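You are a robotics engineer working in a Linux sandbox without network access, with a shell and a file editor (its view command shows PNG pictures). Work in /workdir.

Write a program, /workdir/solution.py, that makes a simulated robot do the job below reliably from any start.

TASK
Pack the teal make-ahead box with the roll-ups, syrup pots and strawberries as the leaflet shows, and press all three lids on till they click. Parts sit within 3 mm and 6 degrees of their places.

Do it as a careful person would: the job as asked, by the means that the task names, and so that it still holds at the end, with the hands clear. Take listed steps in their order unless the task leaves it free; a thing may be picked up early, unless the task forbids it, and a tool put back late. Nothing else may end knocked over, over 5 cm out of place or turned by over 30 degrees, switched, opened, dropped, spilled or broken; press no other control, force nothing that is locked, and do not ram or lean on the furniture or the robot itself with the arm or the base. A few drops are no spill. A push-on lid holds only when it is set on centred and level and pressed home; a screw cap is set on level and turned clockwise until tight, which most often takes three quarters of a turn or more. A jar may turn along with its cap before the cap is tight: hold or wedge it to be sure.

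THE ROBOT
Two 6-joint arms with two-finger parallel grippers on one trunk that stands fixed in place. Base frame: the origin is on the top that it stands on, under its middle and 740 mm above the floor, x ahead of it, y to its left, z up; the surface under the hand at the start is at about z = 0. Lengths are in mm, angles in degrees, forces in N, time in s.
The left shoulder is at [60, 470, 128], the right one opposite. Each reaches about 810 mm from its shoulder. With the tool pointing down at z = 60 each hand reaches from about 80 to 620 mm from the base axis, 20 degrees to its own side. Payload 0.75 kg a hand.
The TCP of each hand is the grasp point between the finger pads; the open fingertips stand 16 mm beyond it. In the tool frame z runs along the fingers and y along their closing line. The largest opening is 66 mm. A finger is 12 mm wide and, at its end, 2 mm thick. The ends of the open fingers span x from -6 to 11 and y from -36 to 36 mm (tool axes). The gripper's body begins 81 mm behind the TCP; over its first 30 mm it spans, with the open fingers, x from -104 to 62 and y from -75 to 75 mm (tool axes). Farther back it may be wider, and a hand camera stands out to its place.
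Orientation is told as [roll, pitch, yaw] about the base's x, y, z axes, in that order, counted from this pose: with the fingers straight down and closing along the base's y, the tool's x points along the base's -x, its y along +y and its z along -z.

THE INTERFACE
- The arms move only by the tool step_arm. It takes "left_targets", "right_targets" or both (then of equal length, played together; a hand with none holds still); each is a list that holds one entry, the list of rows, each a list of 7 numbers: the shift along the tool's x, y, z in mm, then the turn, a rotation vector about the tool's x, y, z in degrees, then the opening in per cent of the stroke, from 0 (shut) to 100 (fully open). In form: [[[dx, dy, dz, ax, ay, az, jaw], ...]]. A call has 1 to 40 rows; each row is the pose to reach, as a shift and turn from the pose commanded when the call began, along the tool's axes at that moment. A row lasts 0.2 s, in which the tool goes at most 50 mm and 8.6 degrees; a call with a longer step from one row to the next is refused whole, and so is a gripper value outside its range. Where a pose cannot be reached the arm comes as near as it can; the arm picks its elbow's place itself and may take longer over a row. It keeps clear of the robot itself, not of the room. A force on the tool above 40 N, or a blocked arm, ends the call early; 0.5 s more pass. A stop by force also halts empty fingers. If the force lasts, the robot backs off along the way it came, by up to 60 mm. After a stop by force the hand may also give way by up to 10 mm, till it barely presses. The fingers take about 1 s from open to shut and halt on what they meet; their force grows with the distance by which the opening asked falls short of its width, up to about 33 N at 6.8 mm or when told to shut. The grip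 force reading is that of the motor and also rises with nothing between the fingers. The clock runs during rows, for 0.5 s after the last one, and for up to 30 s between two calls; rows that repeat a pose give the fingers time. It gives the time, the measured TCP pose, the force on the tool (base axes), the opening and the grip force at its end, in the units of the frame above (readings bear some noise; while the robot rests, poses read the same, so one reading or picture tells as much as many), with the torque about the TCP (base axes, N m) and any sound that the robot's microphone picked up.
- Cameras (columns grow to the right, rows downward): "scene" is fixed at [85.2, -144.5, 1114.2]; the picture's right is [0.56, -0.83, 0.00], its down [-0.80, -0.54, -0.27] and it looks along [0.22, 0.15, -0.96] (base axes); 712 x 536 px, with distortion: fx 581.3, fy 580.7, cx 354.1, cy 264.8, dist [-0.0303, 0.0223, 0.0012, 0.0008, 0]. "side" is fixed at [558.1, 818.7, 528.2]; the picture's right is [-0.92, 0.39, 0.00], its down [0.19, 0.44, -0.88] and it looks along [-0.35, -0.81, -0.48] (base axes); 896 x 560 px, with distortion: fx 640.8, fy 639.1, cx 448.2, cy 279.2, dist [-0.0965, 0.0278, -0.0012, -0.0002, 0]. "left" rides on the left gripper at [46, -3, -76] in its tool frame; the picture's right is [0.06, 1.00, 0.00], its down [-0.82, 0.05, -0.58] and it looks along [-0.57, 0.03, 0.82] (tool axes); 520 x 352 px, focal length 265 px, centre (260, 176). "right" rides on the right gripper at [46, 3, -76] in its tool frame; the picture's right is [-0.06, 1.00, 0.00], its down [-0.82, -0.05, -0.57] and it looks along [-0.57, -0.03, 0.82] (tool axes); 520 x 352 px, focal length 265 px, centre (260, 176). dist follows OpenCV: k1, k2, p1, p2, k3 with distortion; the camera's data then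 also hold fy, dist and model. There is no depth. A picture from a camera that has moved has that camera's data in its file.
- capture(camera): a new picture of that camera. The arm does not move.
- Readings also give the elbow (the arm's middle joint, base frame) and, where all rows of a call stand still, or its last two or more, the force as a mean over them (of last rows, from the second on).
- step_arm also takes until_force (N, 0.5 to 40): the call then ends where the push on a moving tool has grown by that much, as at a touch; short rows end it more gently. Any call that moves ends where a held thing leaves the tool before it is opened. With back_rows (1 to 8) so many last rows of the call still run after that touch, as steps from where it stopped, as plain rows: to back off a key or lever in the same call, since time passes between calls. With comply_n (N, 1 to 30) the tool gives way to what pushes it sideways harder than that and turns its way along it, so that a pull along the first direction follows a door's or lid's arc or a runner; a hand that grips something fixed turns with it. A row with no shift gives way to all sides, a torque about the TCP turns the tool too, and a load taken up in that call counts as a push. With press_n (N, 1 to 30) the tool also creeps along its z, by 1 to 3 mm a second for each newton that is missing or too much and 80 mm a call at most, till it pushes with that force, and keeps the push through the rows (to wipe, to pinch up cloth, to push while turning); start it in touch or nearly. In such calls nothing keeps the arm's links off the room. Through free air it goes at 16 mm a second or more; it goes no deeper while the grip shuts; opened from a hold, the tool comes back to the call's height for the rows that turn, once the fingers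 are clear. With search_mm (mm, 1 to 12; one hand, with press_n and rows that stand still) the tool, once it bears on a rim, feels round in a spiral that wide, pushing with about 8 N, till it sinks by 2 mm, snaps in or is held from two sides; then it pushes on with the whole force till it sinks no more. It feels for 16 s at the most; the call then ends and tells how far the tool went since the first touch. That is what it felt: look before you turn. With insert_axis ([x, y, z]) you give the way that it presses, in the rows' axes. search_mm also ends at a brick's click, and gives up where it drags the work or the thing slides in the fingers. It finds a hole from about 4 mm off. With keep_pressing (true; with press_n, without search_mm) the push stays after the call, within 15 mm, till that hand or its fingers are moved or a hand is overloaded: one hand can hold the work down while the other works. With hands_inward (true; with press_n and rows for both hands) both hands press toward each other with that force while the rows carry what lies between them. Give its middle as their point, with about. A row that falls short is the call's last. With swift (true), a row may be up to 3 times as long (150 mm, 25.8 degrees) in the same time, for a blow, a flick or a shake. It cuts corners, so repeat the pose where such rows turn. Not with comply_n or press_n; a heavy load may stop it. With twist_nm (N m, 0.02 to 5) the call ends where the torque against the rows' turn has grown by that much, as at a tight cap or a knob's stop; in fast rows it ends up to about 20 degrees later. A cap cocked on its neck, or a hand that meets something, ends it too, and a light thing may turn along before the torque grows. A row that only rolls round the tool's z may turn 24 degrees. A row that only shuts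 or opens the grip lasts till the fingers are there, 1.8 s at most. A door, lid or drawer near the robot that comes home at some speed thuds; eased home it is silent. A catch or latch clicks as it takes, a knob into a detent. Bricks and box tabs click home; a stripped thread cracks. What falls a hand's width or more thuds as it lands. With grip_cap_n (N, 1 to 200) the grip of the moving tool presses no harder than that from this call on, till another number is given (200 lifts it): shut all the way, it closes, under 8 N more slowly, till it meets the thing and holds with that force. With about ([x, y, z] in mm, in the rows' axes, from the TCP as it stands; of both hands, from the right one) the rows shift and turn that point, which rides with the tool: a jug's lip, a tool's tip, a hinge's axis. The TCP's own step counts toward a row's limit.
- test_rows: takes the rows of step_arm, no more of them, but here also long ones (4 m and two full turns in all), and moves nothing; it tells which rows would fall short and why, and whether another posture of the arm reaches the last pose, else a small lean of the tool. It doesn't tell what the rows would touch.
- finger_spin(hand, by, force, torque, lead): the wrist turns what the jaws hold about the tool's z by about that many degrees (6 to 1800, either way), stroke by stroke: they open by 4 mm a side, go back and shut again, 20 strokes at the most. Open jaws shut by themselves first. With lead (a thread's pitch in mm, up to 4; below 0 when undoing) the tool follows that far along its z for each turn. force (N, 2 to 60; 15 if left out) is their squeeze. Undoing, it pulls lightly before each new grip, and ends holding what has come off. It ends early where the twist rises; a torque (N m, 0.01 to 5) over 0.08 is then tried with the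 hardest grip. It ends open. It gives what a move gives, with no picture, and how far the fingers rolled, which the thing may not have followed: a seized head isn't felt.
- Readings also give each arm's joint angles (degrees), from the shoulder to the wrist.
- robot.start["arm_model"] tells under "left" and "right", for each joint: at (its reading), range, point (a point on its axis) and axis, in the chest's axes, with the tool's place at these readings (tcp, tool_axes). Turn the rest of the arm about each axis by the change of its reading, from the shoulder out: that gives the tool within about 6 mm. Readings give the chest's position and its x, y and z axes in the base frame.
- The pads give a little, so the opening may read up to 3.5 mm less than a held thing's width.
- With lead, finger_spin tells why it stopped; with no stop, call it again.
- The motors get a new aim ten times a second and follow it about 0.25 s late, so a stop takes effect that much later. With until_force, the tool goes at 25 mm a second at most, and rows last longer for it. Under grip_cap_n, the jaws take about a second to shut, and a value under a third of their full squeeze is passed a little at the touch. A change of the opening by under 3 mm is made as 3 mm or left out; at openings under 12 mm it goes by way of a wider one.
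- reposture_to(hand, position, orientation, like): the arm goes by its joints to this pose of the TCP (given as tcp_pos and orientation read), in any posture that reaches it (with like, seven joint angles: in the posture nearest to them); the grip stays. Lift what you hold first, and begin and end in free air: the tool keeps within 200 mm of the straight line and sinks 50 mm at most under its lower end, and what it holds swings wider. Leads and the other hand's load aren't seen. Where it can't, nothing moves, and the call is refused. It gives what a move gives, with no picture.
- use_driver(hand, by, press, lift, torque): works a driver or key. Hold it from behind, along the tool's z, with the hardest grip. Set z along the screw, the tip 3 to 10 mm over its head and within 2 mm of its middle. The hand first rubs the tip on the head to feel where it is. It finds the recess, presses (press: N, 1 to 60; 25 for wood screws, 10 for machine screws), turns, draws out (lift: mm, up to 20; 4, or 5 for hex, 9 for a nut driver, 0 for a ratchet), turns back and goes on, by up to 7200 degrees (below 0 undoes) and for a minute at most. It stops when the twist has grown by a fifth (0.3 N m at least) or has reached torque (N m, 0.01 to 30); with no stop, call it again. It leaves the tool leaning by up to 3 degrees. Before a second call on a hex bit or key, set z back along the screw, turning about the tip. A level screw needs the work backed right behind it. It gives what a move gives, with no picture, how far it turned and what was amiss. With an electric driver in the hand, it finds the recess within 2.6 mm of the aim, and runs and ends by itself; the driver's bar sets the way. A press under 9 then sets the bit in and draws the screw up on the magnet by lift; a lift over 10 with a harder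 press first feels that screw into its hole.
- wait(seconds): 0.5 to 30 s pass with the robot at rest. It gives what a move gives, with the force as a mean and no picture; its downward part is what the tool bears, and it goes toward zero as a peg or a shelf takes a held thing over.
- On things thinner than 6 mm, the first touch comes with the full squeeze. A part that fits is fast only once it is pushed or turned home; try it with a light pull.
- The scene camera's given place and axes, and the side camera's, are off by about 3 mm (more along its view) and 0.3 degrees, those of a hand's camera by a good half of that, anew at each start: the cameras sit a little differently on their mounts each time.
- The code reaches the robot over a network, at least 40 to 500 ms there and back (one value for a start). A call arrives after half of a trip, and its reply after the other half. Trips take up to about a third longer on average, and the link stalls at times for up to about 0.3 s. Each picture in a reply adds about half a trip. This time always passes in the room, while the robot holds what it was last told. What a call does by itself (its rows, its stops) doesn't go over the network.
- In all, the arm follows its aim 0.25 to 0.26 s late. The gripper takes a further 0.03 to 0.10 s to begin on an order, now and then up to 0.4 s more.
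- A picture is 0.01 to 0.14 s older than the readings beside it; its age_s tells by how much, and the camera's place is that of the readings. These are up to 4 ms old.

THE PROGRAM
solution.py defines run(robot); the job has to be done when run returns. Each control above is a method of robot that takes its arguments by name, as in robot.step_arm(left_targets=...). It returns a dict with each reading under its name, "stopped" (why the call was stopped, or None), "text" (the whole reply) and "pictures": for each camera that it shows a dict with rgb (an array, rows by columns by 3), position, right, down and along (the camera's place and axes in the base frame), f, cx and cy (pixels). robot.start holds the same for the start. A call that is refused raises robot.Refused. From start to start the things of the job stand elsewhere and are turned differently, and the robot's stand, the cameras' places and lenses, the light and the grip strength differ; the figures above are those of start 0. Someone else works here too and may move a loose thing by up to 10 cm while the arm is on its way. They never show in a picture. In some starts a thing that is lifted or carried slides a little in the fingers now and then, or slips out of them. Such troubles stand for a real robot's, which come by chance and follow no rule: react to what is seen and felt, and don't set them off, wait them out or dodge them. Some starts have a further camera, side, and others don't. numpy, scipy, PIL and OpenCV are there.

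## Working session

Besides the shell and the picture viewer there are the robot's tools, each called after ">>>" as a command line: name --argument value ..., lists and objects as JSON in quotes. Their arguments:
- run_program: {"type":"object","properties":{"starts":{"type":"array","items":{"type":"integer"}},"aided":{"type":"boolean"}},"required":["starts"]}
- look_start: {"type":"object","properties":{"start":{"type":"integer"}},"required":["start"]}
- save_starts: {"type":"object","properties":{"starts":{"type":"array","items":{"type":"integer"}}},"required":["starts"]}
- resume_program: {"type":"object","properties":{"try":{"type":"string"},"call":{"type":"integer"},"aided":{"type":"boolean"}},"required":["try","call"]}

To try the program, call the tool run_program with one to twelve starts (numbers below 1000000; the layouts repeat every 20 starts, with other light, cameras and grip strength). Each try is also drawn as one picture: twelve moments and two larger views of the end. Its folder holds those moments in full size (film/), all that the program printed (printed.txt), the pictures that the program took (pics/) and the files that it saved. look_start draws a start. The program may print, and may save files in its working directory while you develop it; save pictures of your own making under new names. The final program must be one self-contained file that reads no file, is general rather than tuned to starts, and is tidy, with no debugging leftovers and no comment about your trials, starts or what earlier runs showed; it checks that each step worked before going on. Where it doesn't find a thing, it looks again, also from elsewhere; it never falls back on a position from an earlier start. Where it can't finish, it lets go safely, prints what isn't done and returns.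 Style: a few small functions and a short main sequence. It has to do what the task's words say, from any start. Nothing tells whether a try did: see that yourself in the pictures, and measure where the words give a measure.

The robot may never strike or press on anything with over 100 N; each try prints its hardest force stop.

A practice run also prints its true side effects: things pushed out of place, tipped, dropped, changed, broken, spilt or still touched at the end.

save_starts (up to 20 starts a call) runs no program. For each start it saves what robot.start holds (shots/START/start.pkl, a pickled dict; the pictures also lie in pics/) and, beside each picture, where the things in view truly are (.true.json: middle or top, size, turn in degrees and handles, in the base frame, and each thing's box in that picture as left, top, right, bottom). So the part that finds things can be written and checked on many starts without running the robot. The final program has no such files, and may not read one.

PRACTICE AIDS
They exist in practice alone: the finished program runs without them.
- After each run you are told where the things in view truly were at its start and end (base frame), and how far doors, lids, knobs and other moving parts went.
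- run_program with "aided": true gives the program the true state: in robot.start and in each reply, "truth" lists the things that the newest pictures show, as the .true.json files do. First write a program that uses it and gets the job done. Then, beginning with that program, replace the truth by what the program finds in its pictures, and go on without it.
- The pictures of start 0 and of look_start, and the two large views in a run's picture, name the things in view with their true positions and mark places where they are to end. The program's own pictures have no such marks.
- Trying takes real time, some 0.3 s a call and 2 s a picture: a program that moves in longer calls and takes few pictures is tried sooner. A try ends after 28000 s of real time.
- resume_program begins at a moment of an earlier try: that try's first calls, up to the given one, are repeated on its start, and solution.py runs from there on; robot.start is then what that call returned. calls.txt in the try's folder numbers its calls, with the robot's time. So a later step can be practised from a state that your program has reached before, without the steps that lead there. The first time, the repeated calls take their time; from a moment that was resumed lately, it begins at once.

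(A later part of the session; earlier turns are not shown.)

>>> run_program --starts '[97,117,106,107,108,109,110,111,112,113,114,115]' --aided true

```text
start 97: the program ran to its end; ended at 1040 s after 642 calls; force stops 0; side effects: none; picture: runs/044_start97/film.png
truly, at the start (base frame, mm): make-ahead box middle [348.0, -4.0, 28.0], turned -1.0 degrees; long divider middle [205.0, -293.0, 23.0], turned 92.0 degrees; short divider middle [243.0, -225.0, 27.0], turned -90.0 degrees; roll-up rack middle [410.0, 380.0, 24.0], turned -90.0 degrees; french toast roll-up middle [484.0, 225.0, 22.0], turned -90.0 degrees; french toast roll-up middle [428.0, 225.0, 22.0], turned -90.0 degrees; french toast roll-up middle [372.0, 225.0, 22.0], turned -90.0 degrees; french toast roll-up middle [316.0, 225.0, 22.0], turned -90.0 degrees; syrup pot middle [260.0, 410.0, 21.0], turned -90.0 degrees; garnish strawberry middle [253.0, 260.0, 21.0], turned -90.0 degrees; syrup pot middle [260.0, 335.0, 21.0], turned -90.0 degrees; garnish strawberry middle [253.0, 185.0, 21.0], turned -90.0 degrees; syrup pot lid middle [100.0, -339.0, 5.0], turned -159.0 degrees; syrup pot lid middle [255.0, -425.0, 9.0], turned -90.0 degrees; make-ahead box lid middle [415.0, -315.0, 18.0], turned -90.0 degrees; roll-up tray middle [365.0, 295.0, 9.0], turned -90.0 degrees
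truly, at the end (base frame, mm): make-ahead box middle [189.0, 7.0, 28.0], turned -90.0 degrees; long divider middle [189.0, -1.0, 27.0], turned 0.0 degrees; short divider middle [189.0, -53.0, 27.0], turned -90.0 degrees; roll-up rack middle [190.0, 61.0, 24.0], turned -90.0 degrees; french toast roll-up middle [215.0, 61.0, 21.0], turned -90.0 degrees; french toast roll-up middle [163.0, 61.0, 21.0], turned -90.0 degrees; french toast roll-up middle [253.0, 60.0, 21.0], turned -90.0 degrees; french toast roll-up middle [125.0, 62.0, 21.0], turned -90.0 degrees; syrup pot middle [142.0, -75.0, 21.0], turned -149.0 degrees; garnish strawberry middle [143.0, -30.0, 20.0], turned 2.0 degrees; syrup pot middle [235.0, -77.0, 21.0], turned -75.0 degrees; garnish strawberry middle [235.0, -30.0, 20.0], turned 0.0 degrees; syrup pot lid middle [235.0, -77.0, 36.0], turned -114.0 degrees; syrup pot lid middle [142.0, -75.0, 35.0], turned -31.0 degrees; make-ahead box lid middle [189.0, 7.0, 62.0], turned -90.0 degrees; box lid tray middle [366.0, -315.0, 8.0], turned -90.0 degrees
Setback: the box is not where it was
The box is packed and its three lids have clicked.

start 117: the program ran to its end; ended at 944 s after 602 calls; force stops 0; side effects: none; picture: runs/044_start117/film.png
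truly, at the start (base frame, mm): make-ahead box middle [348.0, -4.0, 28.0], turned -1.0 degrees; long divider middle [205.0, -293.0, 23.0], turned 92.0 degrees; short divider middle [243.0, -225.0, 27.0], turned -90.0 degrees; roll-up rack middle [410.0, 380.0, 24.0], turned -90.0 degrees; french toast roll-up middle [484.0, 225.0, 22.0], turned -90.0 degrees; french toast roll-up middle [428.0, 225.0, 22.0], turned -90.0 degrees; french toast roll-up middle [372.0, 225.0, 22.0], turned -90.0 degrees; french toast roll-up middle [316.0, 225.0, 22.0], turned -90.0 degrees; syrup pot middle [260.0, 410.0, 21.0], turned -90.0 degrees; garnish strawberry middle [253.0, 260.0, 21.0], turned -90.0 degrees; syrup pot middle [260.0, 335.0, 21.0], turned -90.0 degrees; garnish strawberry middle [253.0, 185.0, 21.0], turned -90.0 degrees; syrup pot lid middle [100.0, -339.0, 5.0], turned -159.0 degrees; syrup pot lid middle [255.0, -425.0, 9.0], turned -90.0 degrees; make-ahead box lid middle [415.0, -315.0, 18.0], turned -90.0 degrees; roll-up tray middle [365.0, 295.0, 9.0], turned -90.0 degrees
truly, at the end (base frame, mm): make-ahead box middle [192.0, 6.0, 28.0], turned -91.0 degrees; long divider middle [192.0, -2.0, 27.0], turned -1.0 degrees; short divider middle [191.0, -55.0, 27.0], turned -91.0 degrees; roll-up rack middle [193.0, 61.0, 24.0], turned -91.0 degrees; french toast roll-up middle [220.0, 61.0, 21.0], turned 89.0 degrees; french toast roll-up middle [167.0, 60.0, 21.0], turned -90.0 degrees; french toast roll-up middle [257.0, 60.0, 21.0], turned -90.0 degrees; french toast roll-up middle [130.0, 61.0, 21.0], turned -91.0 degrees; syrup pot middle [145.0, -76.0, 21.0], turned -150.0 degrees; garnish strawberry middle [146.0, -29.0, 20.0], turned -2.0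 degrees; syrup pot middle [238.0, -77.0, 21.0], turned -74.0 degrees; garnish strawberry middle [239.0, -30.0, 20.0], turned -3.0 degrees; syrup pot lid middle [238.0, -77.0, 35.0], turned -84.0 degrees; syrup pot lid middle [145.0, -76.0, 36.0], turned -30.0 degrees; make-ahead box lid middle [192.0, 6.0, 62.0], turned -91.0 degrees; box lid tray middle [366.0, -315.0, 8.0], turned -90.0 degrees
Setback: the box is not where it was
The box is packed and its three lids have clicked.

start 106: the program ran to its end; ended at 1090 s after 617 calls; force stops 0; side effects: bb roll0 broken; picture: runs/044_start106/film.png
truly, at the start (base frame, mm): make-ahead box middle [367.0, -14.0, 28.0], turned -90.0 degrees; long divider middle [113.0, -264.0, 23.0], turned -69.0 degrees; short divider middle [243.0, -225.0, 27.0], turned -90.0 degrees; roll-up rack middle [391.0, 386.0, 24.0], turned -86.0 degrees; french toast roll-up middle [475.0, 236.0, 22.0], turned -86.0 degrees; french toast roll-up middle [419.0, 232.0, 22.0], turned -86.0 degrees; french toast roll-up middle [363.0, 229.0, 22.0], turned -86.0 degrees; french toast roll-up middle [307.0, 225.0, 22.0], turned -86.0 degrees; syrup pot middle [240.0, 407.0, 21.0], turned -86.0 degrees; garnish strawberry middle [242.0, 256.0, 21.0], turned -86.0 degrees; syrup pot middle [264.0, 330.0, 21.0], turned -148.0 degrees; garnish strawberry middle [247.0, 182.0, 21.0], turned -86.0 degrees; syrup pot lid middle [245.0, -345.0, 9.0], turned -90.0 degrees; syrup pot lid middle [272.0, -441.0, 9.0], turned -143.0 degrees; make-ahead box lid middle [415.0, -315.0, 18.0], turned -90.0 degrees; roll-up tray middle [352.0, 298.0, 9.0], turned -86.0 degrees
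truly, at the end (base frame, mm): make-ahead box middle [195.0, 6.0, 28.0], turned -89.0 degrees; long divider middle [195.0, -2.0, 27.0], turned -179.0 degrees; short divider middle [195.0, -54.0, 27.0], turned -89.0 degrees; roll-up rack middle [194.0, 60.0, 24.0], turned -90.0 degrees; french toast roll-up middle [218.0, 60.0, 21.0], turned -89.0 degrees; french toast roll-up middle [167.0, 60.0, 21.0], turned -90.0 degrees; french toast roll-up middle [257.0, 61.0, 21.0], turned -90.0 degrees; french toast roll-up middle [129.0, 60.0, 21.0], turned -90.0 degrees; syrup pot middle [150.0, -77.0, 21.0], turned -146.0 degrees; garnish strawberry middle [149.0, -31.0, 20.0], turned 0.0 degrees; syrup pot middle [244.0, -76.0, 21.0], turned -132.0 degrees; garnish strawberry middle [242.0, -29.0, 20.0], turned 2.0 degrees; syrup pot lid middle [244.0, -76.0, 35.0], turned -44.0 degrees; syrup pot lid middle [150.0, -77.0, 35.0], turned -81.0 degrees; make-ahead box lid middle [195.0, 6.0, 63.0], turned -89.0 degrees; box lid tray middle [365.0, -315.0, 8.0], turned -90.0 degrees
The box is packed and its three lids have clicked.

start 107: the program ran to its end; ended at 920 s after 588 calls; force stops 0; side effects: none; picture: runs/044_start107/film.png
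truly, at the start (base frame, mm): make-ahead box middle [305.0, 90.0, 28.0], turned -13.0 degrees; long divider middle [283.0, -160.0, 27.0], turned -90.0 degrees; short divider middle [243.0, -125.0, 27.0], turned -90.0 degrees; roll-up rack middle [400.0, 482.0, 24.0], turned -89.0 degrees; french toast roll-up middle [476.0, 328.0, 22.0], turned -89.0 degrees; french toast roll-up middle [420.0, 327.0, 22.0], turned -89.0 degrees; french toast roll-up middle [364.0, 327.0, 22.0], turned -89.0 degrees; french toast roll-up middle [308.0, 326.0, 22.0], turned -89.0 degrees; syrup pot middle [258.0, 528.0, 21.0], turned 100.0 degrees; garnish strawberry middle [245.0, 359.0, 21.0], turned -89.0 degrees; syrup pot middle [265.0, 439.0, 21.0], turned 130.0 degrees; garnish strawberry middle [246.0, 284.0, 21.0], turned -89.0 degrees; syrup pot lid middle [113.0, -170.0, 5.0], turned -68.0 degrees; syrup pot lid middle [276.0, -324.0, 9.0], turned 73.0 degrees; make-ahead box lid middle [415.0, -215.0, 18.0], turned -90.0 degrees; roll-up tray middle [356.0, 396.0, 9.0], turned -89.0 degrees
truly, at the end (base frame, mm): make-ahead box middle [195.0, 80.0, 28.0], turned -89.0 degrees; long divider middle [195.0, 72.0, 27.0], turned -179.0 degrees; short divider middle [196.0, 20.0, 27.0], turned -89.0 degrees; roll-up rack middle [195.0, 134.0, 24.0], turned -90.0 degrees; french toast roll-up middle [220.0, 134.0, 21.0], turned -90.0 degrees; french toast roll-up middle [170.0, 134.0, 21.0], turned -90.0 degrees; french toast roll-up middle [260.0, 134.0, 21.0], turned -90.0 degrees; french toast roll-up middle [130.0, 133.0, 21.0], turned -90.0 degrees; syrup pot middle [149.0, -3.0, 21.0], turned -5.0 degrees; garnish strawberry middle [149.0, 42.0, 20.0], turned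 0.0 degrees; syrup pot middle [242.0, -2.0, 21.0], turned 72.0 degrees; garnish strawberry middle [241.0, 44.0, 20.0], turned 0.0 degrees; syrup pot lid middle [242.0, -2.0, 36.0], turned -82.0 degrees; syrup pot lid middle [149.0, -3.0, 35.0], turned 117.0 degrees; make-ahead box lid middle [195.0, 80.0, 62.0], turned -89.0 degrees; roll-up tray middle [356.0, 396.0, 9.0], turned -89.0 degrees
The box is packed and its three lids have clicked.

start 108: the program ran to its end; ended at 943 s after 571 calls; force stops 0; side effects: none; picture: runs/044_start108/film.png
truly, at the start (base frame, mm): make-ahead box middle [363.0, -12.0, 28.0], turned -23.0 degrees; long divider middle [283.0, -260.0, 27.0], turned -90.0 degrees; short divider middle [243.0, -225.0, 27.0], turned -90.0 degrees; roll-up rack middle [410.0, 380.0, 24.0], turned -90.0 degrees; french toast roll-up middle [484.0, 225.0, 22.0], turned -90.0 degrees; french toast roll-up middle [428.0, 225.0, 22.0], turned -90.0 degrees; french toast roll-up middle [372.0, 225.0, 22.0], turned -90.0 degrees; french toast roll-up middle [316.0, 225.0, 22.0], turned -90.0 degrees; syrup pot middle [260.0, 410.0, 21.0], turned -90.0 degrees; garnish strawberry middle [253.0, 260.0, 21.0], turned -90.0 degrees; syrup pot middle [260.0, 335.0, 21.0], turned -90.0 degrees; garnish strawberry middle [253.0, 185.0, 21.0], turned -90.0 degrees; syrup pot lid middle [54.0, -272.0, 5.0], turned 47.0 degrees; syrup pot lid middle [255.0, -425.0, 9.0], turned -90.0 degrees; make-ahead box lid middle [415.0, -315.0, 18.0], turned -90.0 degrees; roll-up tray middle [365.0, 295.0, 9.0], turned -90.0 degrees
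truly, at the end (base frame, mm): make-ahead box middle [191.0, 6.0, 28.0], turned -89.0 degrees; long divider middle [190.0, -1.0, 27.0], turned 1.0 degrees; short divider middle [192.0, -54.0, 27.0], turned -89.0 degrees; roll-up rack middle [190.0, 60.0, 24.0], turned -89.0 degrees; french toast roll-up middle [216.0, 61.0, 21.0], turned 91.0 degrees; french toast roll-up middle [164.0, 59.0, 21.0], turned -89.0 degrees; french toast roll-up middle [254.0, 62.0, 21.0], turned -89.0 degrees; french toast roll-up middle [127.0, 60.0, 21.0], turned -89.0 degrees; syrup pot middle [146.0, -77.0, 21.0], turned -149.0 degrees; garnish strawberry middle [145.0, -30.0, 20.0], turned 1.0 degrees; syrup pot middle [238.0, -75.0, 21.0], turned -88.0 degrees; garnish strawberry middle [237.0, -30.0, 20.0], turned 0.0 degrees; syrup pot lid middle [239.0, -75.0, 36.0], turned 110.0 degrees; syrup pot lid middle [146.0, -77.0, 35.0], turned -29.0 degrees; make-ahead box lid middle [191.0, 6.0, 62.0], turned -89.0 degrees; box lid tray middle [365.0, -315.0, 8.0], turned -90.0 degrees
The box is packed and its three lids have clicked.

start 109: the program ran to its end; ended at 1066 s after 558 calls; force stops 0; side effects: none; picture: runs/044_start109/film.png
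truly, at the start (base frame, mm): make-ahead box middle [328.0, 100.0, 28.0], turned -89.0 degrees; long divider middle [283.0, -160.0, 27.0], turned -90.0 degrees; short divider middle [243.0, -125.0, 27.0], turned -90.0 degrees; roll-up rack middle [418.0, 449.0, 25.0], turned -97.0 degrees; french toast roll-up middle [484.0, 325.0, 22.0], turned -90.0 degrees; french toast roll-up middle [428.0, 325.0, 22.0], turned -90.0 degrees; french toast roll-up middle [372.0, 325.0, 22.0], turned -90.0 degrees; french toast roll-up middle [316.0, 325.0, 22.0], turned -90.0 degrees; syrup pot middle [260.0, 510.0, 21.0], turned -90.0 degrees; garnish strawberry middle [253.0, 360.0, 21.0], turned -90.0 degrees; syrup pot middle [260.0, 435.0, 21.0], turned -90.0 degrees; garnish strawberry middle [253.0, 285.0, 21.0], turned -90.0 degrees; syrup pot lid middle [140.0, -298.0, 5.0], turned -79.0 degrees; syrup pot lid middle [255.0, -325.0, 9.0], turned -90.0 degrees; make-ahead box lid middle [415.0, -215.0, 18.0], turned -90.0 degrees; box lid tray middle [365.0, -215.0, 8.0], turned -90.0 degrees
truly, at the end (base frame, mm): make-ahead box middle [197.0, 77.0, 28.0], turned -90.0 degrees; long divider middle [197.0, 70.0, 27.0], turned -180.0 degrees; short divider middle [198.0, 16.0, 27.0], turned -90.0 degrees; roll-up rack middle [196.0, 132.0, 24.0], turned -90.0 degrees; french toast roll-up middle [221.0, 131.0, 21.0], turned -90.0 degrees; french toast roll-up middle [169.0, 132.0, 21.0], turned -90.0 degrees; french toast roll-up middle [261.0, 133.0, 21.0], turned -90.0 degrees; french toast roll-up middle [132.0, 132.0, 21.0], turned -90.0 degrees; syrup pot middle [151.0, -5.0, 21.0], turned 165.0 degrees; garnish strawberry middle [151.0, 41.0, 20.0],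 turned 0.0 degrees; syrup pot middle [244.0, -5.0, 21.0], turned -150.0 degrees; garnish strawberry middle [243.0, 41.0, 20.0], turned 0.0 degrees; syrup pot lid middle [243.0, -5.0, 36.0], turned -19.0 degrees; syrup pot lid middle [151.0, -5.0, 36.0], turned -45.0 degrees; make-ahead box lid middle [197.0, 77.0, 62.0], turned -90.0 degrees; roll-up tray middle [365.0, 395.0, 9.0], turned -90.0 degrees
The box is packed and its three lids have clicked.

start 110: the program ran to its end; ended at 1079 s after 682 calls; force stops 0; side effects: none; picture: runs/044_start110/film.png
truly, at the start (base frame, mm): make-ahead box middle [344.0, 45.0, 28.0], turned -88.0 degrees; long divider middle [283.0, -210.0, 27.0], turned -90.0 degrees; short divider middle [243.0, -175.0, 27.0], turned -90.0 degrees; roll-up rack middle [410.0, 430.0, 24.0], turned -90.0 degrees; french toast roll-up middle [484.0, 275.0, 22.0], turned -90.0 degrees; french toast roll-up middle [428.0, 275.0, 22.0], turned -90.0 degrees; french toast roll-up middle [372.0, 275.0, 22.0], turned -90.0 degrees; french toast roll-up middle [316.0, 275.0, 22.0], turned -90.0 degrees; syrup pot middle [260.0, 460.0, 21.0], turned -90.0 degrees; garnish strawberry middle [253.0, 310.0, 21.0], turned -90.0 degrees; syrup pot middle [260.0, 385.0, 21.0], turned -90.0 degrees; garnish strawberry middle [253.0, 235.0, 21.0], turned -90.0 degrees; syrup pot lid middle [68.0, -238.0, 5.0], turned 120.0 degrees; syrup pot lid middle [249.0, -389.0, 9.0], turned 156.0 degrees; make-ahead box lid middle [415.0, -265.0, 18.0], turned -90.0 degrees; box lid tray middle [365.0, -265.0, 8.0], turned -90.0 degrees
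truly, at the end (base frame, mm): make-ahead box middle [199.0, 28.0, 28.0], turned -90.0 degrees; long divider middle [198.0, 20.0, 27.0], turned 0.0 degrees; short divider middle [199.0, -32.0, 27.0], turned -89.0 degrees; roll-up rack middle [199.0, 81.0, 24.0], turned -90.0 degrees; french toast roll-up middle [224.0, 82.0, 21.0], turned -90.0 degrees; french toast roll-up middle [174.0, 81.0, 21.0], turned -90.0 degrees; french toast roll-up middle [263.0, 82.0, 21.0], turned -89.0 degrees; french toast roll-up middle [134.0, 82.0, 21.0], turned -90.0 degrees; syrup pot middle [153.0, -55.0, 21.0], turned -180.0 degrees; garnish strawberry middle [150.0, -7.0, 20.0], turned -4.0 degrees; syrup pot middle [247.0, -54.0, 21.0], turned -105.0 degrees; garnish strawberry middle [245.0, -8.0, 20.0], turned -1.0 degrees; syrup pot lid middle [247.0, -54.0, 35.0], turned 144.0 degrees; syrup pot lid middle [153.0, -55.0, 36.0], turned -158.0 degrees; make-ahead box lid middle [199.0, 28.0, 62.0], turned -90.0 degrees; roll-up tray middle [365.0, 345.0, 9.0], turned -90.0 degrees
Setback: the roll-up has tipped in the fingers
Setback: the strawberry is not where it was
The box is packed and its three lids have clicked.

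start 111: the program ran to its end; ended at 934 s after 610 calls; force stops 0; side effects: none; picture: runs/044_start111/film.png
truly, at the start (base frame, mm): make-ahead box middle [372.0, -2.0, 28.0], turned -97.0 degrees; long divider middle [283.0, -260.0, 27.0], turned -90.0 degrees; short divider middle [243.0, -225.0, 27.0], turned -90.0 degrees; roll-up rack middle [405.0, 398.0, 24.0], turned -89.0 degrees; french toast roll-up middle [481.0, 245.0, 22.0], turned -89.0 degrees; french toast roll-up middle [425.0, 244.0, 22.0], turned -89.0 degrees; french toast roll-up middle [369.0, 243.0, 22.0], turned -89.0 degrees; french toast roll-up middle [313.0, 242.0, 22.0], turned -89.0 degrees; syrup pot middle [254.0, 426.0, 21.0], turned -89.0 degrees; garnish strawberry middle [250.0, 275.0, 21.0], turned -89.0 degrees; syrup pot middle [275.0, 364.0, 21.0], turned -61.0 degrees; garnish strawberry middle [251.0, 201.0, 21.0], turned -89.0 degrees; syrup pot lid middle [59.0, -339.0, 5.0], turned 138.0 degrees; syrup pot lid middle [266.0, -430.0, 9.0], turned -121.0 degrees; make-ahead box lid middle [415.0, -315.0, 18.0], turned -90.0 degrees; roll-up tray middle [361.0, 313.0, 9.0], turned -89.0 degrees
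truly, at the end (base frame, mm): make-ahead box middle [198.0, 7.0, 28.0], turned -89.0 degrees; long divider middle [197.0, -1.0, 27.0], turned 1.0 degrees; short divider middle [198.0, -53.0, 27.0], turned -89.0 degrees; roll-up rack middle [197.0, 61.0, 24.0], turned -90.0 degrees; french toast roll-up middle [223.0, 61.0, 21.0], turned -90.0 degrees; french toast roll-up middle [171.0, 61.0, 21.0], turned -89.0 degrees; french toast roll-up middle [262.0, 62.0, 21.0], turned -90.0 degrees; french toast roll-up middle [133.0, 61.0, 21.0], turned -89.0 degrees; syrup pot middle [152.0, -77.0, 21.0], turned -162.0 degrees; garnish strawberry middle [153.0, -30.0, 20.0], turned 2.0 degrees; syrup pot middle [245.0, -76.0, 21.0], turned -76.0 degrees; garnish strawberry middle [244.0, -28.0, 20.0], turned -1.0 degrees; syrup pot lid middle [245.0, -76.0, 36.0], turned 139.0 degrees; syrup pot lid middle [153.0, -77.0, 36.0], turned -60.0 degrees; make-ahead box lid middle [198.0, 7.0, 63.0], turned -89.0 degrees; box lid tray middle [365.0, -315.0, 8.0], turned -90.0 degrees
Setback: the pot lid is not between the fingers
The box is packed and its three lids have clicked.

start 112: the program ran to its end; ended at 1057 s after 615 calls; force stops 0; side effects: none; picture: runs/044_start112/film.png
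truly, at the start (base frame, mm): make-ahead box middle [266.0, -34.0, 28.0], turned -7.0 degrees; long divider middle [283.0, -260.0, 27.0], turned -90.0 degrees; short divider middle [243.0, -225.0, 27.0], turned -90.0 degrees; roll-up rack middle [410.0, 380.0, 24.0], turned -90.0 degrees; french toast roll-up middle [484.0, 225.0, 22.0], turned -90.0 degrees; french toast roll-up middle [428.0, 225.0, 22.0], turned -90.0 degrees; french toast roll-up middle [372.0, 225.0, 22.0], turned -90.0 degrees; french toast roll-up middle [316.0, 225.0, 22.0], turned -90.0 degrees; syrup pot middle [260.0, 410.0, 21.0], turned -90.0 degrees; garnish strawberry middle [253.0, 260.0, 21.0], turned -90.0 degrees; syrup pot middle [260.0, 335.0, 21.0], turned -90.0 degrees; garnish strawberry middle [253.0, 185.0, 21.0], turned -90.0 degrees; syrup pot lid middle [135.0, -312.0, 5.0], turned -47.0 degrees; syrup pot lid middle [255.0, -425.0, 9.0], turned -90.0 degrees; make-ahead box lid middle [415.0, -315.0, 18.0], turned -90.0 degrees; roll-up tray middle [365.0, 295.0, 9.0], turned -90.0 degrees
truly, at the end (base frame, mm): make-ahead box middle [192.0, 1.0, 28.0], turned -89.0 degrees; long divider middle [192.0, -6.0, 27.0], turned 1.0 degrees; short divider middle [193.0, -58.0, 27.0], turned -89.0 degrees; roll-up rack middle [192.0, 56.0, 24.0], turned -89.0 degrees; french toast roll-up middle [219.0, 55.0, 21.0], turned 91.0 degrees; french toast roll-up middle [167.0, 56.0, 21.0], turned -89.0 degrees; french toast roll-up middle [257.0, 55.0, 21.0], turned -89.0 degrees; french toast roll-up middle [128.0, 54.0, 21.0], turned -89.0 degrees; syrup pot middle [147.0, -81.0, 21.0], turned -149.0 degrees; garnish strawberry middle [147.0, -37.0, 20.0], turned 3.0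 degrees; syrup pot middle [241.0, -80.0, 21.0], turned -74.0 degrees; garnish strawberry middle [239.0, -35.0, 20.0], turned 2.0 degrees; syrup pot lid middle [241.0, -80.0, 35.0], turned 0.0 degrees; syrup pot lid middle [147.0, -81.0, 35.0], turned -29.0 degrees; make-ahead box lid middle [192.0, 1.0, 63.0], turned -89.0 degrees; box lid tray middle [365.0, -315.0, 8.0], turned -90.0 degrees
Setback: the rack is not where it was
The box is packed and its three lids have clicked.

start 113: the program ran to its end; ended at 1002 s after 592 calls; force stops 0; side effects: none; picture: runs/044_start113/film.png
truly, at the start (base frame, mm): make-ahead box middle [271.0, -3.0, 28.0], turned 164.0 degrees; long divider middle [283.0, -260.0, 27.0], turned -90.0 degrees; short divider middle [243.0, -225.0, 27.0], turned -90.0 degrees; roll-up rack middle [410.0, 380.0, 24.0], turned -90.0 degrees; french toast roll-up middle [484.0, 225.0, 22.0], turned -90.0 degrees; french toast roll-up middle [428.0, 225.0, 22.0], turned -90.0 degrees; french toast roll-up middle [372.0, 225.0, 22.0], turned -90.0 degrees; french toast roll-up middle [316.0, 225.0, 22.0], turned -90.0 degrees; syrup pot middle [260.0, 410.0, 21.0], turned -90.0 degrees; garnish strawberry middle [253.0, 260.0, 21.0], turned -90.0 degrees; syrup pot middle [260.0, 335.0, 21.0], turned -90.0 degrees; garnish strawberry middle [253.0, 185.0, 21.0], turned -90.0 degrees; syrup pot lid middle [98.0, -278.0, 5.0], turned -92.0 degrees; syrup pot lid middle [267.0, -443.0, 9.0], turned -104.0 degrees; make-ahead box lid middle [415.0, -315.0, 18.0], turned -90.0 degrees; roll-up tray middle [365.0, 295.0, 9.0], turned -90.0 degrees
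truly, at the end (base frame, mm): make-ahead box middle [190.0, -1.0, 28.0], turned -90.0 degrees; long divider middle [190.0, -9.0, 27.0], turned -180.0 degrees; short divider middle [190.0, -61.0, 27.0], turned -90.0 degrees; roll-up rack middle [189.0, 54.0, 24.0], turned -90.0 degrees; french toast roll-up middle [216.0, 54.0, 21.0], turned 90.0 degrees; french toast roll-up middle [162.0, 54.0, 21.0], turned -90.0 degrees; french toast roll-up middle [254.0, 55.0, 21.0], turned -90.0 degrees; french toast roll-up middle [124.0, 54.0, 21.0], turned -90.0 degrees; syrup pot middle [144.0, -83.0, 21.0], turned -121.0 degrees; garnish strawberry middle [144.0, -38.0, 20.0], turned 0.0 degrees; syrup pot middle [238.0, -82.0, 21.0], turned -75.0 degrees; garnish strawberry middle [236.0, -35.0, 20.0], turned -1.0 degrees; syrup pot lid middle [238.0, -82.0, 36.0], turned -62.0 degrees; syrup pot lid middle [144.0, -83.0, 36.0], turned -58.0 degrees; make-ahead box lid middle [190.0, -1.0, 62.0], turned -90.0 degrees; box lid tray middle [365.0, -315.0, 8.0], turned -90.0 degrees
Setback: the long divider does not go in
Setback: the syrup pot is not where it was
The box is packed and its three lids have clicked.

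start 114: the program ran to its end; ended at 1046 s after 644 calls; force stops 0; side effects: none; picture: runs/044_start114/film.png
truly, at the start (base frame, mm): make-ahead box middle [345.0, 90.0, 28.0], turned -90.0 degrees; long divider middle [283.0, -160.0, 27.0], turned -90.0 degrees; short divider middle [243.0, -125.0, 27.0], turned -90.0 degrees; roll-up rack middle [410.0, 480.0, 24.0], turned -90.0 degrees; french toast roll-up middle [484.0, 325.0, 22.0], turned -90.0 degrees; french toast roll-up middle [428.0, 325.0, 22.0], turned -90.0 degrees; french toast roll-up middle [372.0, 325.0, 22.0], turned -90.0 degrees; french toast roll-up middle [316.0, 325.0, 22.0], turned -90.0 degrees; syrup pot middle [260.0, 510.0, 21.0], turned -90.0 degrees; garnish strawberry middle [253.0, 360.0, 21.0], turned -90.0 degrees; syrup pot middle [260.0, 435.0, 21.0], turned -90.0 degrees; garnish strawberry middle [253.0, 285.0, 21.0], turned -90.0 degrees; syrup pot lid middle [74.0, -246.0, 5.0], turned 179.0 degrees; syrup pot lid middle [255.0, -325.0, 9.0], turned -90.0 degrees; make-ahead box lid middle [415.0, -215.0, 18.0], turned -90.0 degrees; roll-up tray middle [365.0, 395.0, 9.0], turned -90.0 degrees
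truly, at the end (base frame, mm): make-ahead box middle [193.0, 82.0, 28.0], turned -89.0 degrees; long divider middle [193.0, 74.0, 27.0], turned -179.0 degrees; short divider middle [194.0, 22.0, 27.0], turned -89.0 degrees; roll-up rack middle [192.0, 136.0, 24.0], turned -89.0 degrees; french toast roll-up middle [217.0, 137.0, 21.0], turned -89.0 degrees; french toast roll-up middle [166.0, 136.0, 21.0], turned -89.0 degrees; french toast roll-up middle [255.0, 139.0, 21.0], turned -89.0 degrees; french toast roll-up middle [128.0, 135.0, 21.0], turned -89.0 degrees; syrup pot middle [148.0, 0.0, 21.0], turned 173.0 degrees; garnish strawberry middle [147.0, 45.0, 20.0], turned 1.0 degrees; syrup pot middle [241.0, 1.0, 21.0], turned -150.0 degrees; garnish strawberry middle [241.0, 46.0, 20.0], turned 0.0 degrees; syrup pot lid middle [241.0, 1.0, 36.0], turned -159.0 degrees; syrup pot lid middle [148.0, 0.0, 35.0], turned -45.0 degrees; make-ahead box lid middle [193.0, 83.0, 63.0], turned -89.0 degrees; roll-up tray middle [365.0, 395.0, 9.0], turned -90.0 degrees
Setback: stopped in row 5 (right hand): the held thing left the tool; the commanded pose is now the measured one
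The box is packed and its three lids have clicked.

start 115: the program ran to its end; ended at 1005 s after 595 calls; force stops 0; side effects: none; picture: runs/044_start115/film.png
truly, at the start (base frame, mm): make-ahead box middle [336.0, -10.0, 28.0], turned -84.0 degrees; long divider middle [283.0, -260.0, 27.0], turned -90.0 degrees; short divider middle [243.0, -225.0, 27.0], turned -90.0 degrees; roll-up rack middle [410.0, 380.0, 24.0], turned -90.0 degrees; french toast roll-up middle [484.0, 225.0, 22.0], turned -90.0 degrees; french toast roll-up middle [428.0, 225.0, 22.0], turned -90.0 degrees; french toast roll-up middle [372.0, 225.0, 22.0], turned -90.0 degrees; french toast roll-up middle [316.0, 225.0, 22.0], turned -90.0 degrees; syrup pot middle [254.0, 420.0, 21.0], turned -49.0 degrees; garnish strawberry middle [253.0, 260.0, 21.0], turned -90.0 degrees; syrup pot middle [260.0, 335.0, 21.0], turned -90.0 degrees; garnish strawberry middle [253.0, 185.0, 21.0], turned -90.0 degrees; syrup pot lid middle [132.0, -354.0, 5.0], turned 161.0 degrees; syrup pot lid middle [255.0, -425.0, 9.0], turned -90.0 degrees; make-ahead box lid middle [415.0, -315.0, 18.0], turned -90.0 degrees; roll-up tray middle [365.0, 295.0, 9.0], turned -90.0 degrees
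truly, at the end (base frame, mm): make-ahead box middle [189.0, 3.0, 28.0], turned -89.0 degrees; long divider middle [189.0, -5.0, 27.0], turned 1.0 degrees; short divider middle [190.0, -57.0, 27.0], turned -89.0 degrees; roll-up rack middle [189.0, 59.0, 24.0], turned -90.0 degrees; french toast roll-up middle [215.0, 58.0, 21.0], turned 91.0 degrees; french toast roll-up middle [164.0, 58.0, 21.0], turned -90.0 degrees; french toast roll-up middle [253.0, 58.0, 21.0], turned -90.0 degrees; french toast roll-up middle [125.0, 58.0, 21.0], turned -90.0 degrees; syrup pot middle [144.0, -80.0, 21.0], turned -123.0 degrees; garnish strawberry middle [143.0, -34.0, 20.0], turned 1.0 degrees; syrup pot middle [237.0, -78.0, 21.0], turned -102.0 degrees; garnish strawberry middle [237.0, -32.0, 20.0], turned 0.0 degrees; syrup pot lid middle [237.0, -78.0, 35.0], turned -107.0 degrees; syrup pot lid middle [144.0, -80.0, 35.0], turned -29.0 degrees; make-ahead box lid middle [189.0, 4.0, 63.0], turned -89.0 degrees; box lid tray middle [365.0, -315.0, 8.0], turned -90.0 degrees
The box is packed and its three lids have clicked.
```

```bash
cd /workdir; python3 dev/score.py 044; python3 dev/final.py 044 | tail -30; cat dev/story.py | head -30; python3 dev/story.py 044_start106 roll-up | cut -c1-260
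```

```text
044_start106  divid: 0.1 divid: 1.3 rack: 0.3 roll-: 2.3 1.0 1.3 1.2 pot: 0.8 0.6 lid: 0.6 0.8 straw: 0.4 0.7 lid: 1.4
044_start107  divid: 1.0 divid: 2.0 rack: 0.3 roll-: 0.3 1.6 1.6 0.2 pot: 1.7 1.7 lid: 1.7 1.7 straw: 0.6 1.8 lid: 1.4
044_start108  divid: 0.1 divid: 1.2 rack: 1.0 roll-: 0.9 2.1 1.0 2.1 pot: 1.7 0.4 lid: 1.1 1.7 straw: 1.6 1.0 lid: 1.4
044_start109  divid: 0.0 divid: 1.0 rack: 1.2 roll-: 2.5 2.0 0.7 2.0 pot: 1.0 1.3 lid: 1.3 1.3 straw: 1.3 1.3 lid: 1.0
044_start110  divid: 1.0 divid: 0.7 rack: 1.3 roll-: 1.1 1.7 0.7 1.1 pot: 1.3 1.3 lid: 1.3 1.3 straw: 2.9/-4°! 1.0 lid: 2.8!
044_start111  divid: 1.1 divid: 1.3 rack: 0.3 roll-: 0.8 0.2 0.9 0.8 pot: 0.6 1.8 lid: 1.8 0.7 straw: 1.4 1.6 lid: 1.0
044_start112  divid: 1.0 divid: 1.7 rack: 1.2 roll-: 2.0 2.4 2.3 1.1 pot: 1.7 1.1 lid: 1.1 1.7 straw: 1.7 1.0 lid: 1.0
044_start113  divid: 0.0 divid: 0.3 rack: 1.2 roll-: 0.3 1.9 0.7 2.0 pot: 1.0 1.3 lid: 1.3 1.3 straw: 1.3 2.3 lid: 2.0
044_start114  divid: 0.1 divid: 0.7 rack: 0.3 roll-: 1.2 0.2 2.0 0.2 pot: 1.7 1.1 lid: 1.1 1.7 straw: 0.4 0.8 lid: 1.0
044_start115  divid: 0.1 divid: 0.7 rack: 2.0 roll-: 0.9 2.4 0.9 2.1 pot: 0.8 1.1 lid: 1.1 0.8 straw: 0.4 0.5 lid: 2.2
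044_start117  divid: 1.0 divid: 0.3 rack: 0.3 roll-: 1.0 0.8 0.2 1.3 pot: 1.8 0.6 lid: 0.6 0.4 straw: 1.8 0.6 lid: 2.0
044_start97  divid: 1.0 divid: 1.7 rack: 1.2 roll-: 0.7 0.7 0.3 0.7 pot: 1.8 1.0 lid: 1.0 1.8 straw: 1.0 1.0 lid: 0.0
044106  ra(0.1 0.8|-0.6 0.0) ro(1.0 -0.2|-0.4 2.9) ro(-1.0 0.0|-0.9 -0.7) ro(1.0 -1.3|-0.2 -1.9) ro(-0.2 -0.0|-0.8 -0.7) st(-0.3 -0.6|0.3 -0.1) st(0.1 0.4|0.3 1.1)
044107  ra(0.3 0.2|0.5 0.5) ro(1.4 1.0|0.9 1.7) ro(0.2 -0.2|0.7 -0.2) ro(-0.3 -0.1|-0.1 0.2) ro(-0.9 1.3|-0.6 1.7) st(0.7 -1.6|1.0 -0.8) st(0.1 -0.6|1.1 0.6)
044108  ra(0.3 0.4|0.1 0.3) ro(-0.6 -0.3|-0.9 2.4) ro(-0.4 1.5|-0.9 1.4) ro(-0.2 0.3|-0.6 -0.3) ro(1.3 0.5|1.7 1.1) st(0.7 -0.6|0.7 -0.9) st(-0.9 1.4|-0.5 1.1)
044109  ra(-0.7 -0.4|-1.0 0.1) ro(-0.7 0.4|-1.3 2.9) ro(-0.9 -1.3|-1.7 -0.7) ro(1.1 -1.5|0.4 -0.7) ro(-0.9 -1.3|-1.5 -0.6) st(0.9 -1.0|1.0 -0.9) st(0.9 1.0|-0.1 1.2)
044110  ra(1.3 0.0|1.0 1.3) ro(-0.7 -0.2|0.3 3.7) ro(-0.7 -0.8|-1.0 0.5) ro(0.3 -0.7|0.6 0.5) ro(1.3 1.1|1.2 2.4) st(-0.1 -1.0|0.9 -0.6) st(-1.6 -2.0|-0.3 -0.2)
044111  ra(-0.1 0.4|0.0 0.7) ro(-0.4 1.2|-0.7 2.0) ro(-0.8 0.1|-1.2 -0.1) ro(0.2 -0.1|-0.3 0.0) ro(-0.4 0.1|-1.2 -0.0) st(-0.3 -1.6|0.5 -0.4) st(0.1 1.4|0.2 2.4)
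044112  ra(-0.5 1.0|-0.5 1.0) ro(1.4 1.5|0.9 1.6) ro(0.5 0.6|0.3 1.0) ro(1.1 1.5|0.7 1.6) ro(-0.9 1.7|-0.5 2.2) st(0.7 -0.6|0.8 -1.4) st(1.1 1.3|0.9 1.6)
044113  ra(-0.7 -0.4|-1.0 -0.1) ro(-0.7 0.4|-0.8 2.8) ro(-1.1 -1.3|-1.7 -0.8) ro(-0.3 0.5|-0.4 0.5) ro(-0.3 -1.3|-0.8 -0.9) st(-2.1 -1.0|-1.5 -1.3) st(0.9 1.0|-0.1 0.9)
044114  ra(0.3 -0.2|-0.1 -0.1) ro(-1.7 -1.4|-1.7 2.1) ro(0.2 -0.4|0.2 -0.7) ro(-0.5 -0.8|-0.8 -0.4) ro(-0.1 -0.1|-0.5 0.3) st(0.7 0.4|1.3 -0.7) st(0.1 0.4|0.6 0.4)
044115  ra(-1.7 0.4|-1.7 0.5) ro(0.4 0.2|-0.2 2.2) ro(-1.7 0.5|-1.7 -0.0) ro(0.1 0.3|-0.3 0.1) ro(-0.8 1.5|-0.5 1.7) st(-0.3 0.4|-0.1 0.3) st(0.1 0.4|1.0 0.2)
044117  ra(0.1 0.4|-0.4 0.7) ro(0.4 -0.3|0.1 3.3) ro(0.0 1.0|-0.4 1.1) ro(-0.6 1.3|-0.7 1.2) ro(0.4 -0.1|-0.2 -0.0) st(0.1 0.6|-0.1 -0.6) st(0.7 1.6|-0.4 1.1)
04497  ra(-0.1 1.0|-0.0 1.0) ro(0.2 -0.1|0.1 2.5) ro(-0.1 0.2|-0.4 0.4) ro(-0.6 -0.1|-0.4 0.1) ro(-0.1 0.1|-0.2 0.1) st(-0.1 -1.0|0.6 -1.0) st(-0.1 1.0|0.7 1.0)
('rack', (-54.3, 0)) 12 true [-0.12  0.29] [0.7  0.48] believed [-0.3   0.48] [0.69 0.44] diff sd [0.27 0.47] max 1.7
('roll-up', (-54.3, 64.15)) 12 true [-0.01  0.19] [0.9  0.75] believed [-0.32  2.51] [0.78 0.61] diff sd [0.52 1.17] max 2.2
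('roll-up', (-54.3, -64.15)) 12 true [-0.47 -0.02] [0.64 0.82] believed [-0.74  0.1 ] [0.77 0.73] diff sd [0.33 0.53] max 1.8
('roll-up', (-54.3, 26.1)) 12 true [ 0.1  -0.06] [0.61 0.88] believed [-0.17  0.07] [0.49 0.86] diff sd [0.38 0.5 ] max 1.9
('roll-up', (-54.3, -26.1)) 12 true [-0.14  0.28] [0.74 0.96] believed [-0.33  0.6 ] [0.88 1.11] diff sd [0.42 0.46] max 1.9
('syrup pot', (82.8, 47)) 12 true [-0.52 -0.12] [0.42 0.73] believed [0.05 0.11] [0.52 0.36] diff sd [0.5  0.68] max 1.3
('syrup pot', (82.8, -47)) 12 true [-0.73  0.48] [0.65 0.37] believed [-0.37  0.32] [0.56 0.45] diff sd [0.55 0.38] max 1.7
('strawberry', (36.1, 47)) 12 true [ 0.06 -0.65] [0.79 0.72] believed [ 0.44 -0.71] [0.72 0.47] diff sd [0.35 0.72] max 2.3
('strawberry', (36.1, -47)) 12 true [0.12 0.6 ] [0.74 0.99] believed [0.29 0.95] [0.55 0.64] diff sd [0.8  0.67] max 2.6
('long divider', (8, 0)) 12 true [-0.26 -0.24] [0.44 0.34] believed [-0.27  0.17] [0.31 0.23] diff sd [0.38 0.36] max 1.1
('short divider', (60.7, 0)) 12 true [-0.59 -0.12] [0.53 0.42] believed [-0.11  0.09] [0.73 0.34] diff sd [0.32 0.3 ] max 1.5
"""story.py RUNPREFIX kind: per seat, the checks (believed rel | true) and the shifts"""
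import sys, glob, re
kind = sys.argv[-1]
for pat in sys.argv[1:-1]:
  for d in sorted(glob.glob(f'/workdir/runs/{pat}*')):
    try: L = open(d + '/trace.txt').read().split('\n')
    except Exception: continue
    cur = None
    for l in L + ['-- fill end']:
        if l.startswith('-- fill'):
            if cur: print(d.split('/')[-1].replace('_start', ':'), ' '.join(cur))
            cur = [] if l.startswith('-- fill ' + kind) else None
        elif cur is not None:
            if l.startswith('-- shift'): cur.append('SHIFT')
            elif l.startswith('PRINT'): cur.append('!' + l[15:45] + '!')
            elif l.startswith('CHECK ' + kind) and 'TRUE' in l:
                m = re.search(r'(True|False) offset \[\s*([-\d.]+)\s+([-\d.]+)\s+([-\d.]+)\s*\].*rel \[\s*([-\d.]+)\s+([-\d.]+).*TRUE in box \(([-\d.]+) ([-\d.]+) \S+ \| (\S+) tilt \S+ (\S+)', l)
                if m: cur.append('[%s %s°: %s %s | %s %s %s t%s]' % (m[2], m[4][:3], m[5], m[6], m[7], m[8], m[9].split('.')[0], m[10]))
044:106 [0.96 0.0°: 0.1 1.2 | -56.1 -65.0 -1 t11]
044:106 [1.09 0.2°: 0.1 -2.4 | -53.9 63.0 -1 t8]
044:106 [1.23 0.3°: 0.3 0.7 | -55.5 -27.0 -1 t4]
044:106 [1.32 0.4°: 0.4 0.7 | -53.6 23.9 -1 t12]
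044:106 [2.34 0.6°: 1.5 -2.6 | -55.9 64.0 -1 t13] SHIFT [2.37 0.1°: -1.7 -3.9 | -49.9 64.9 -1 t39] SHIFT
```

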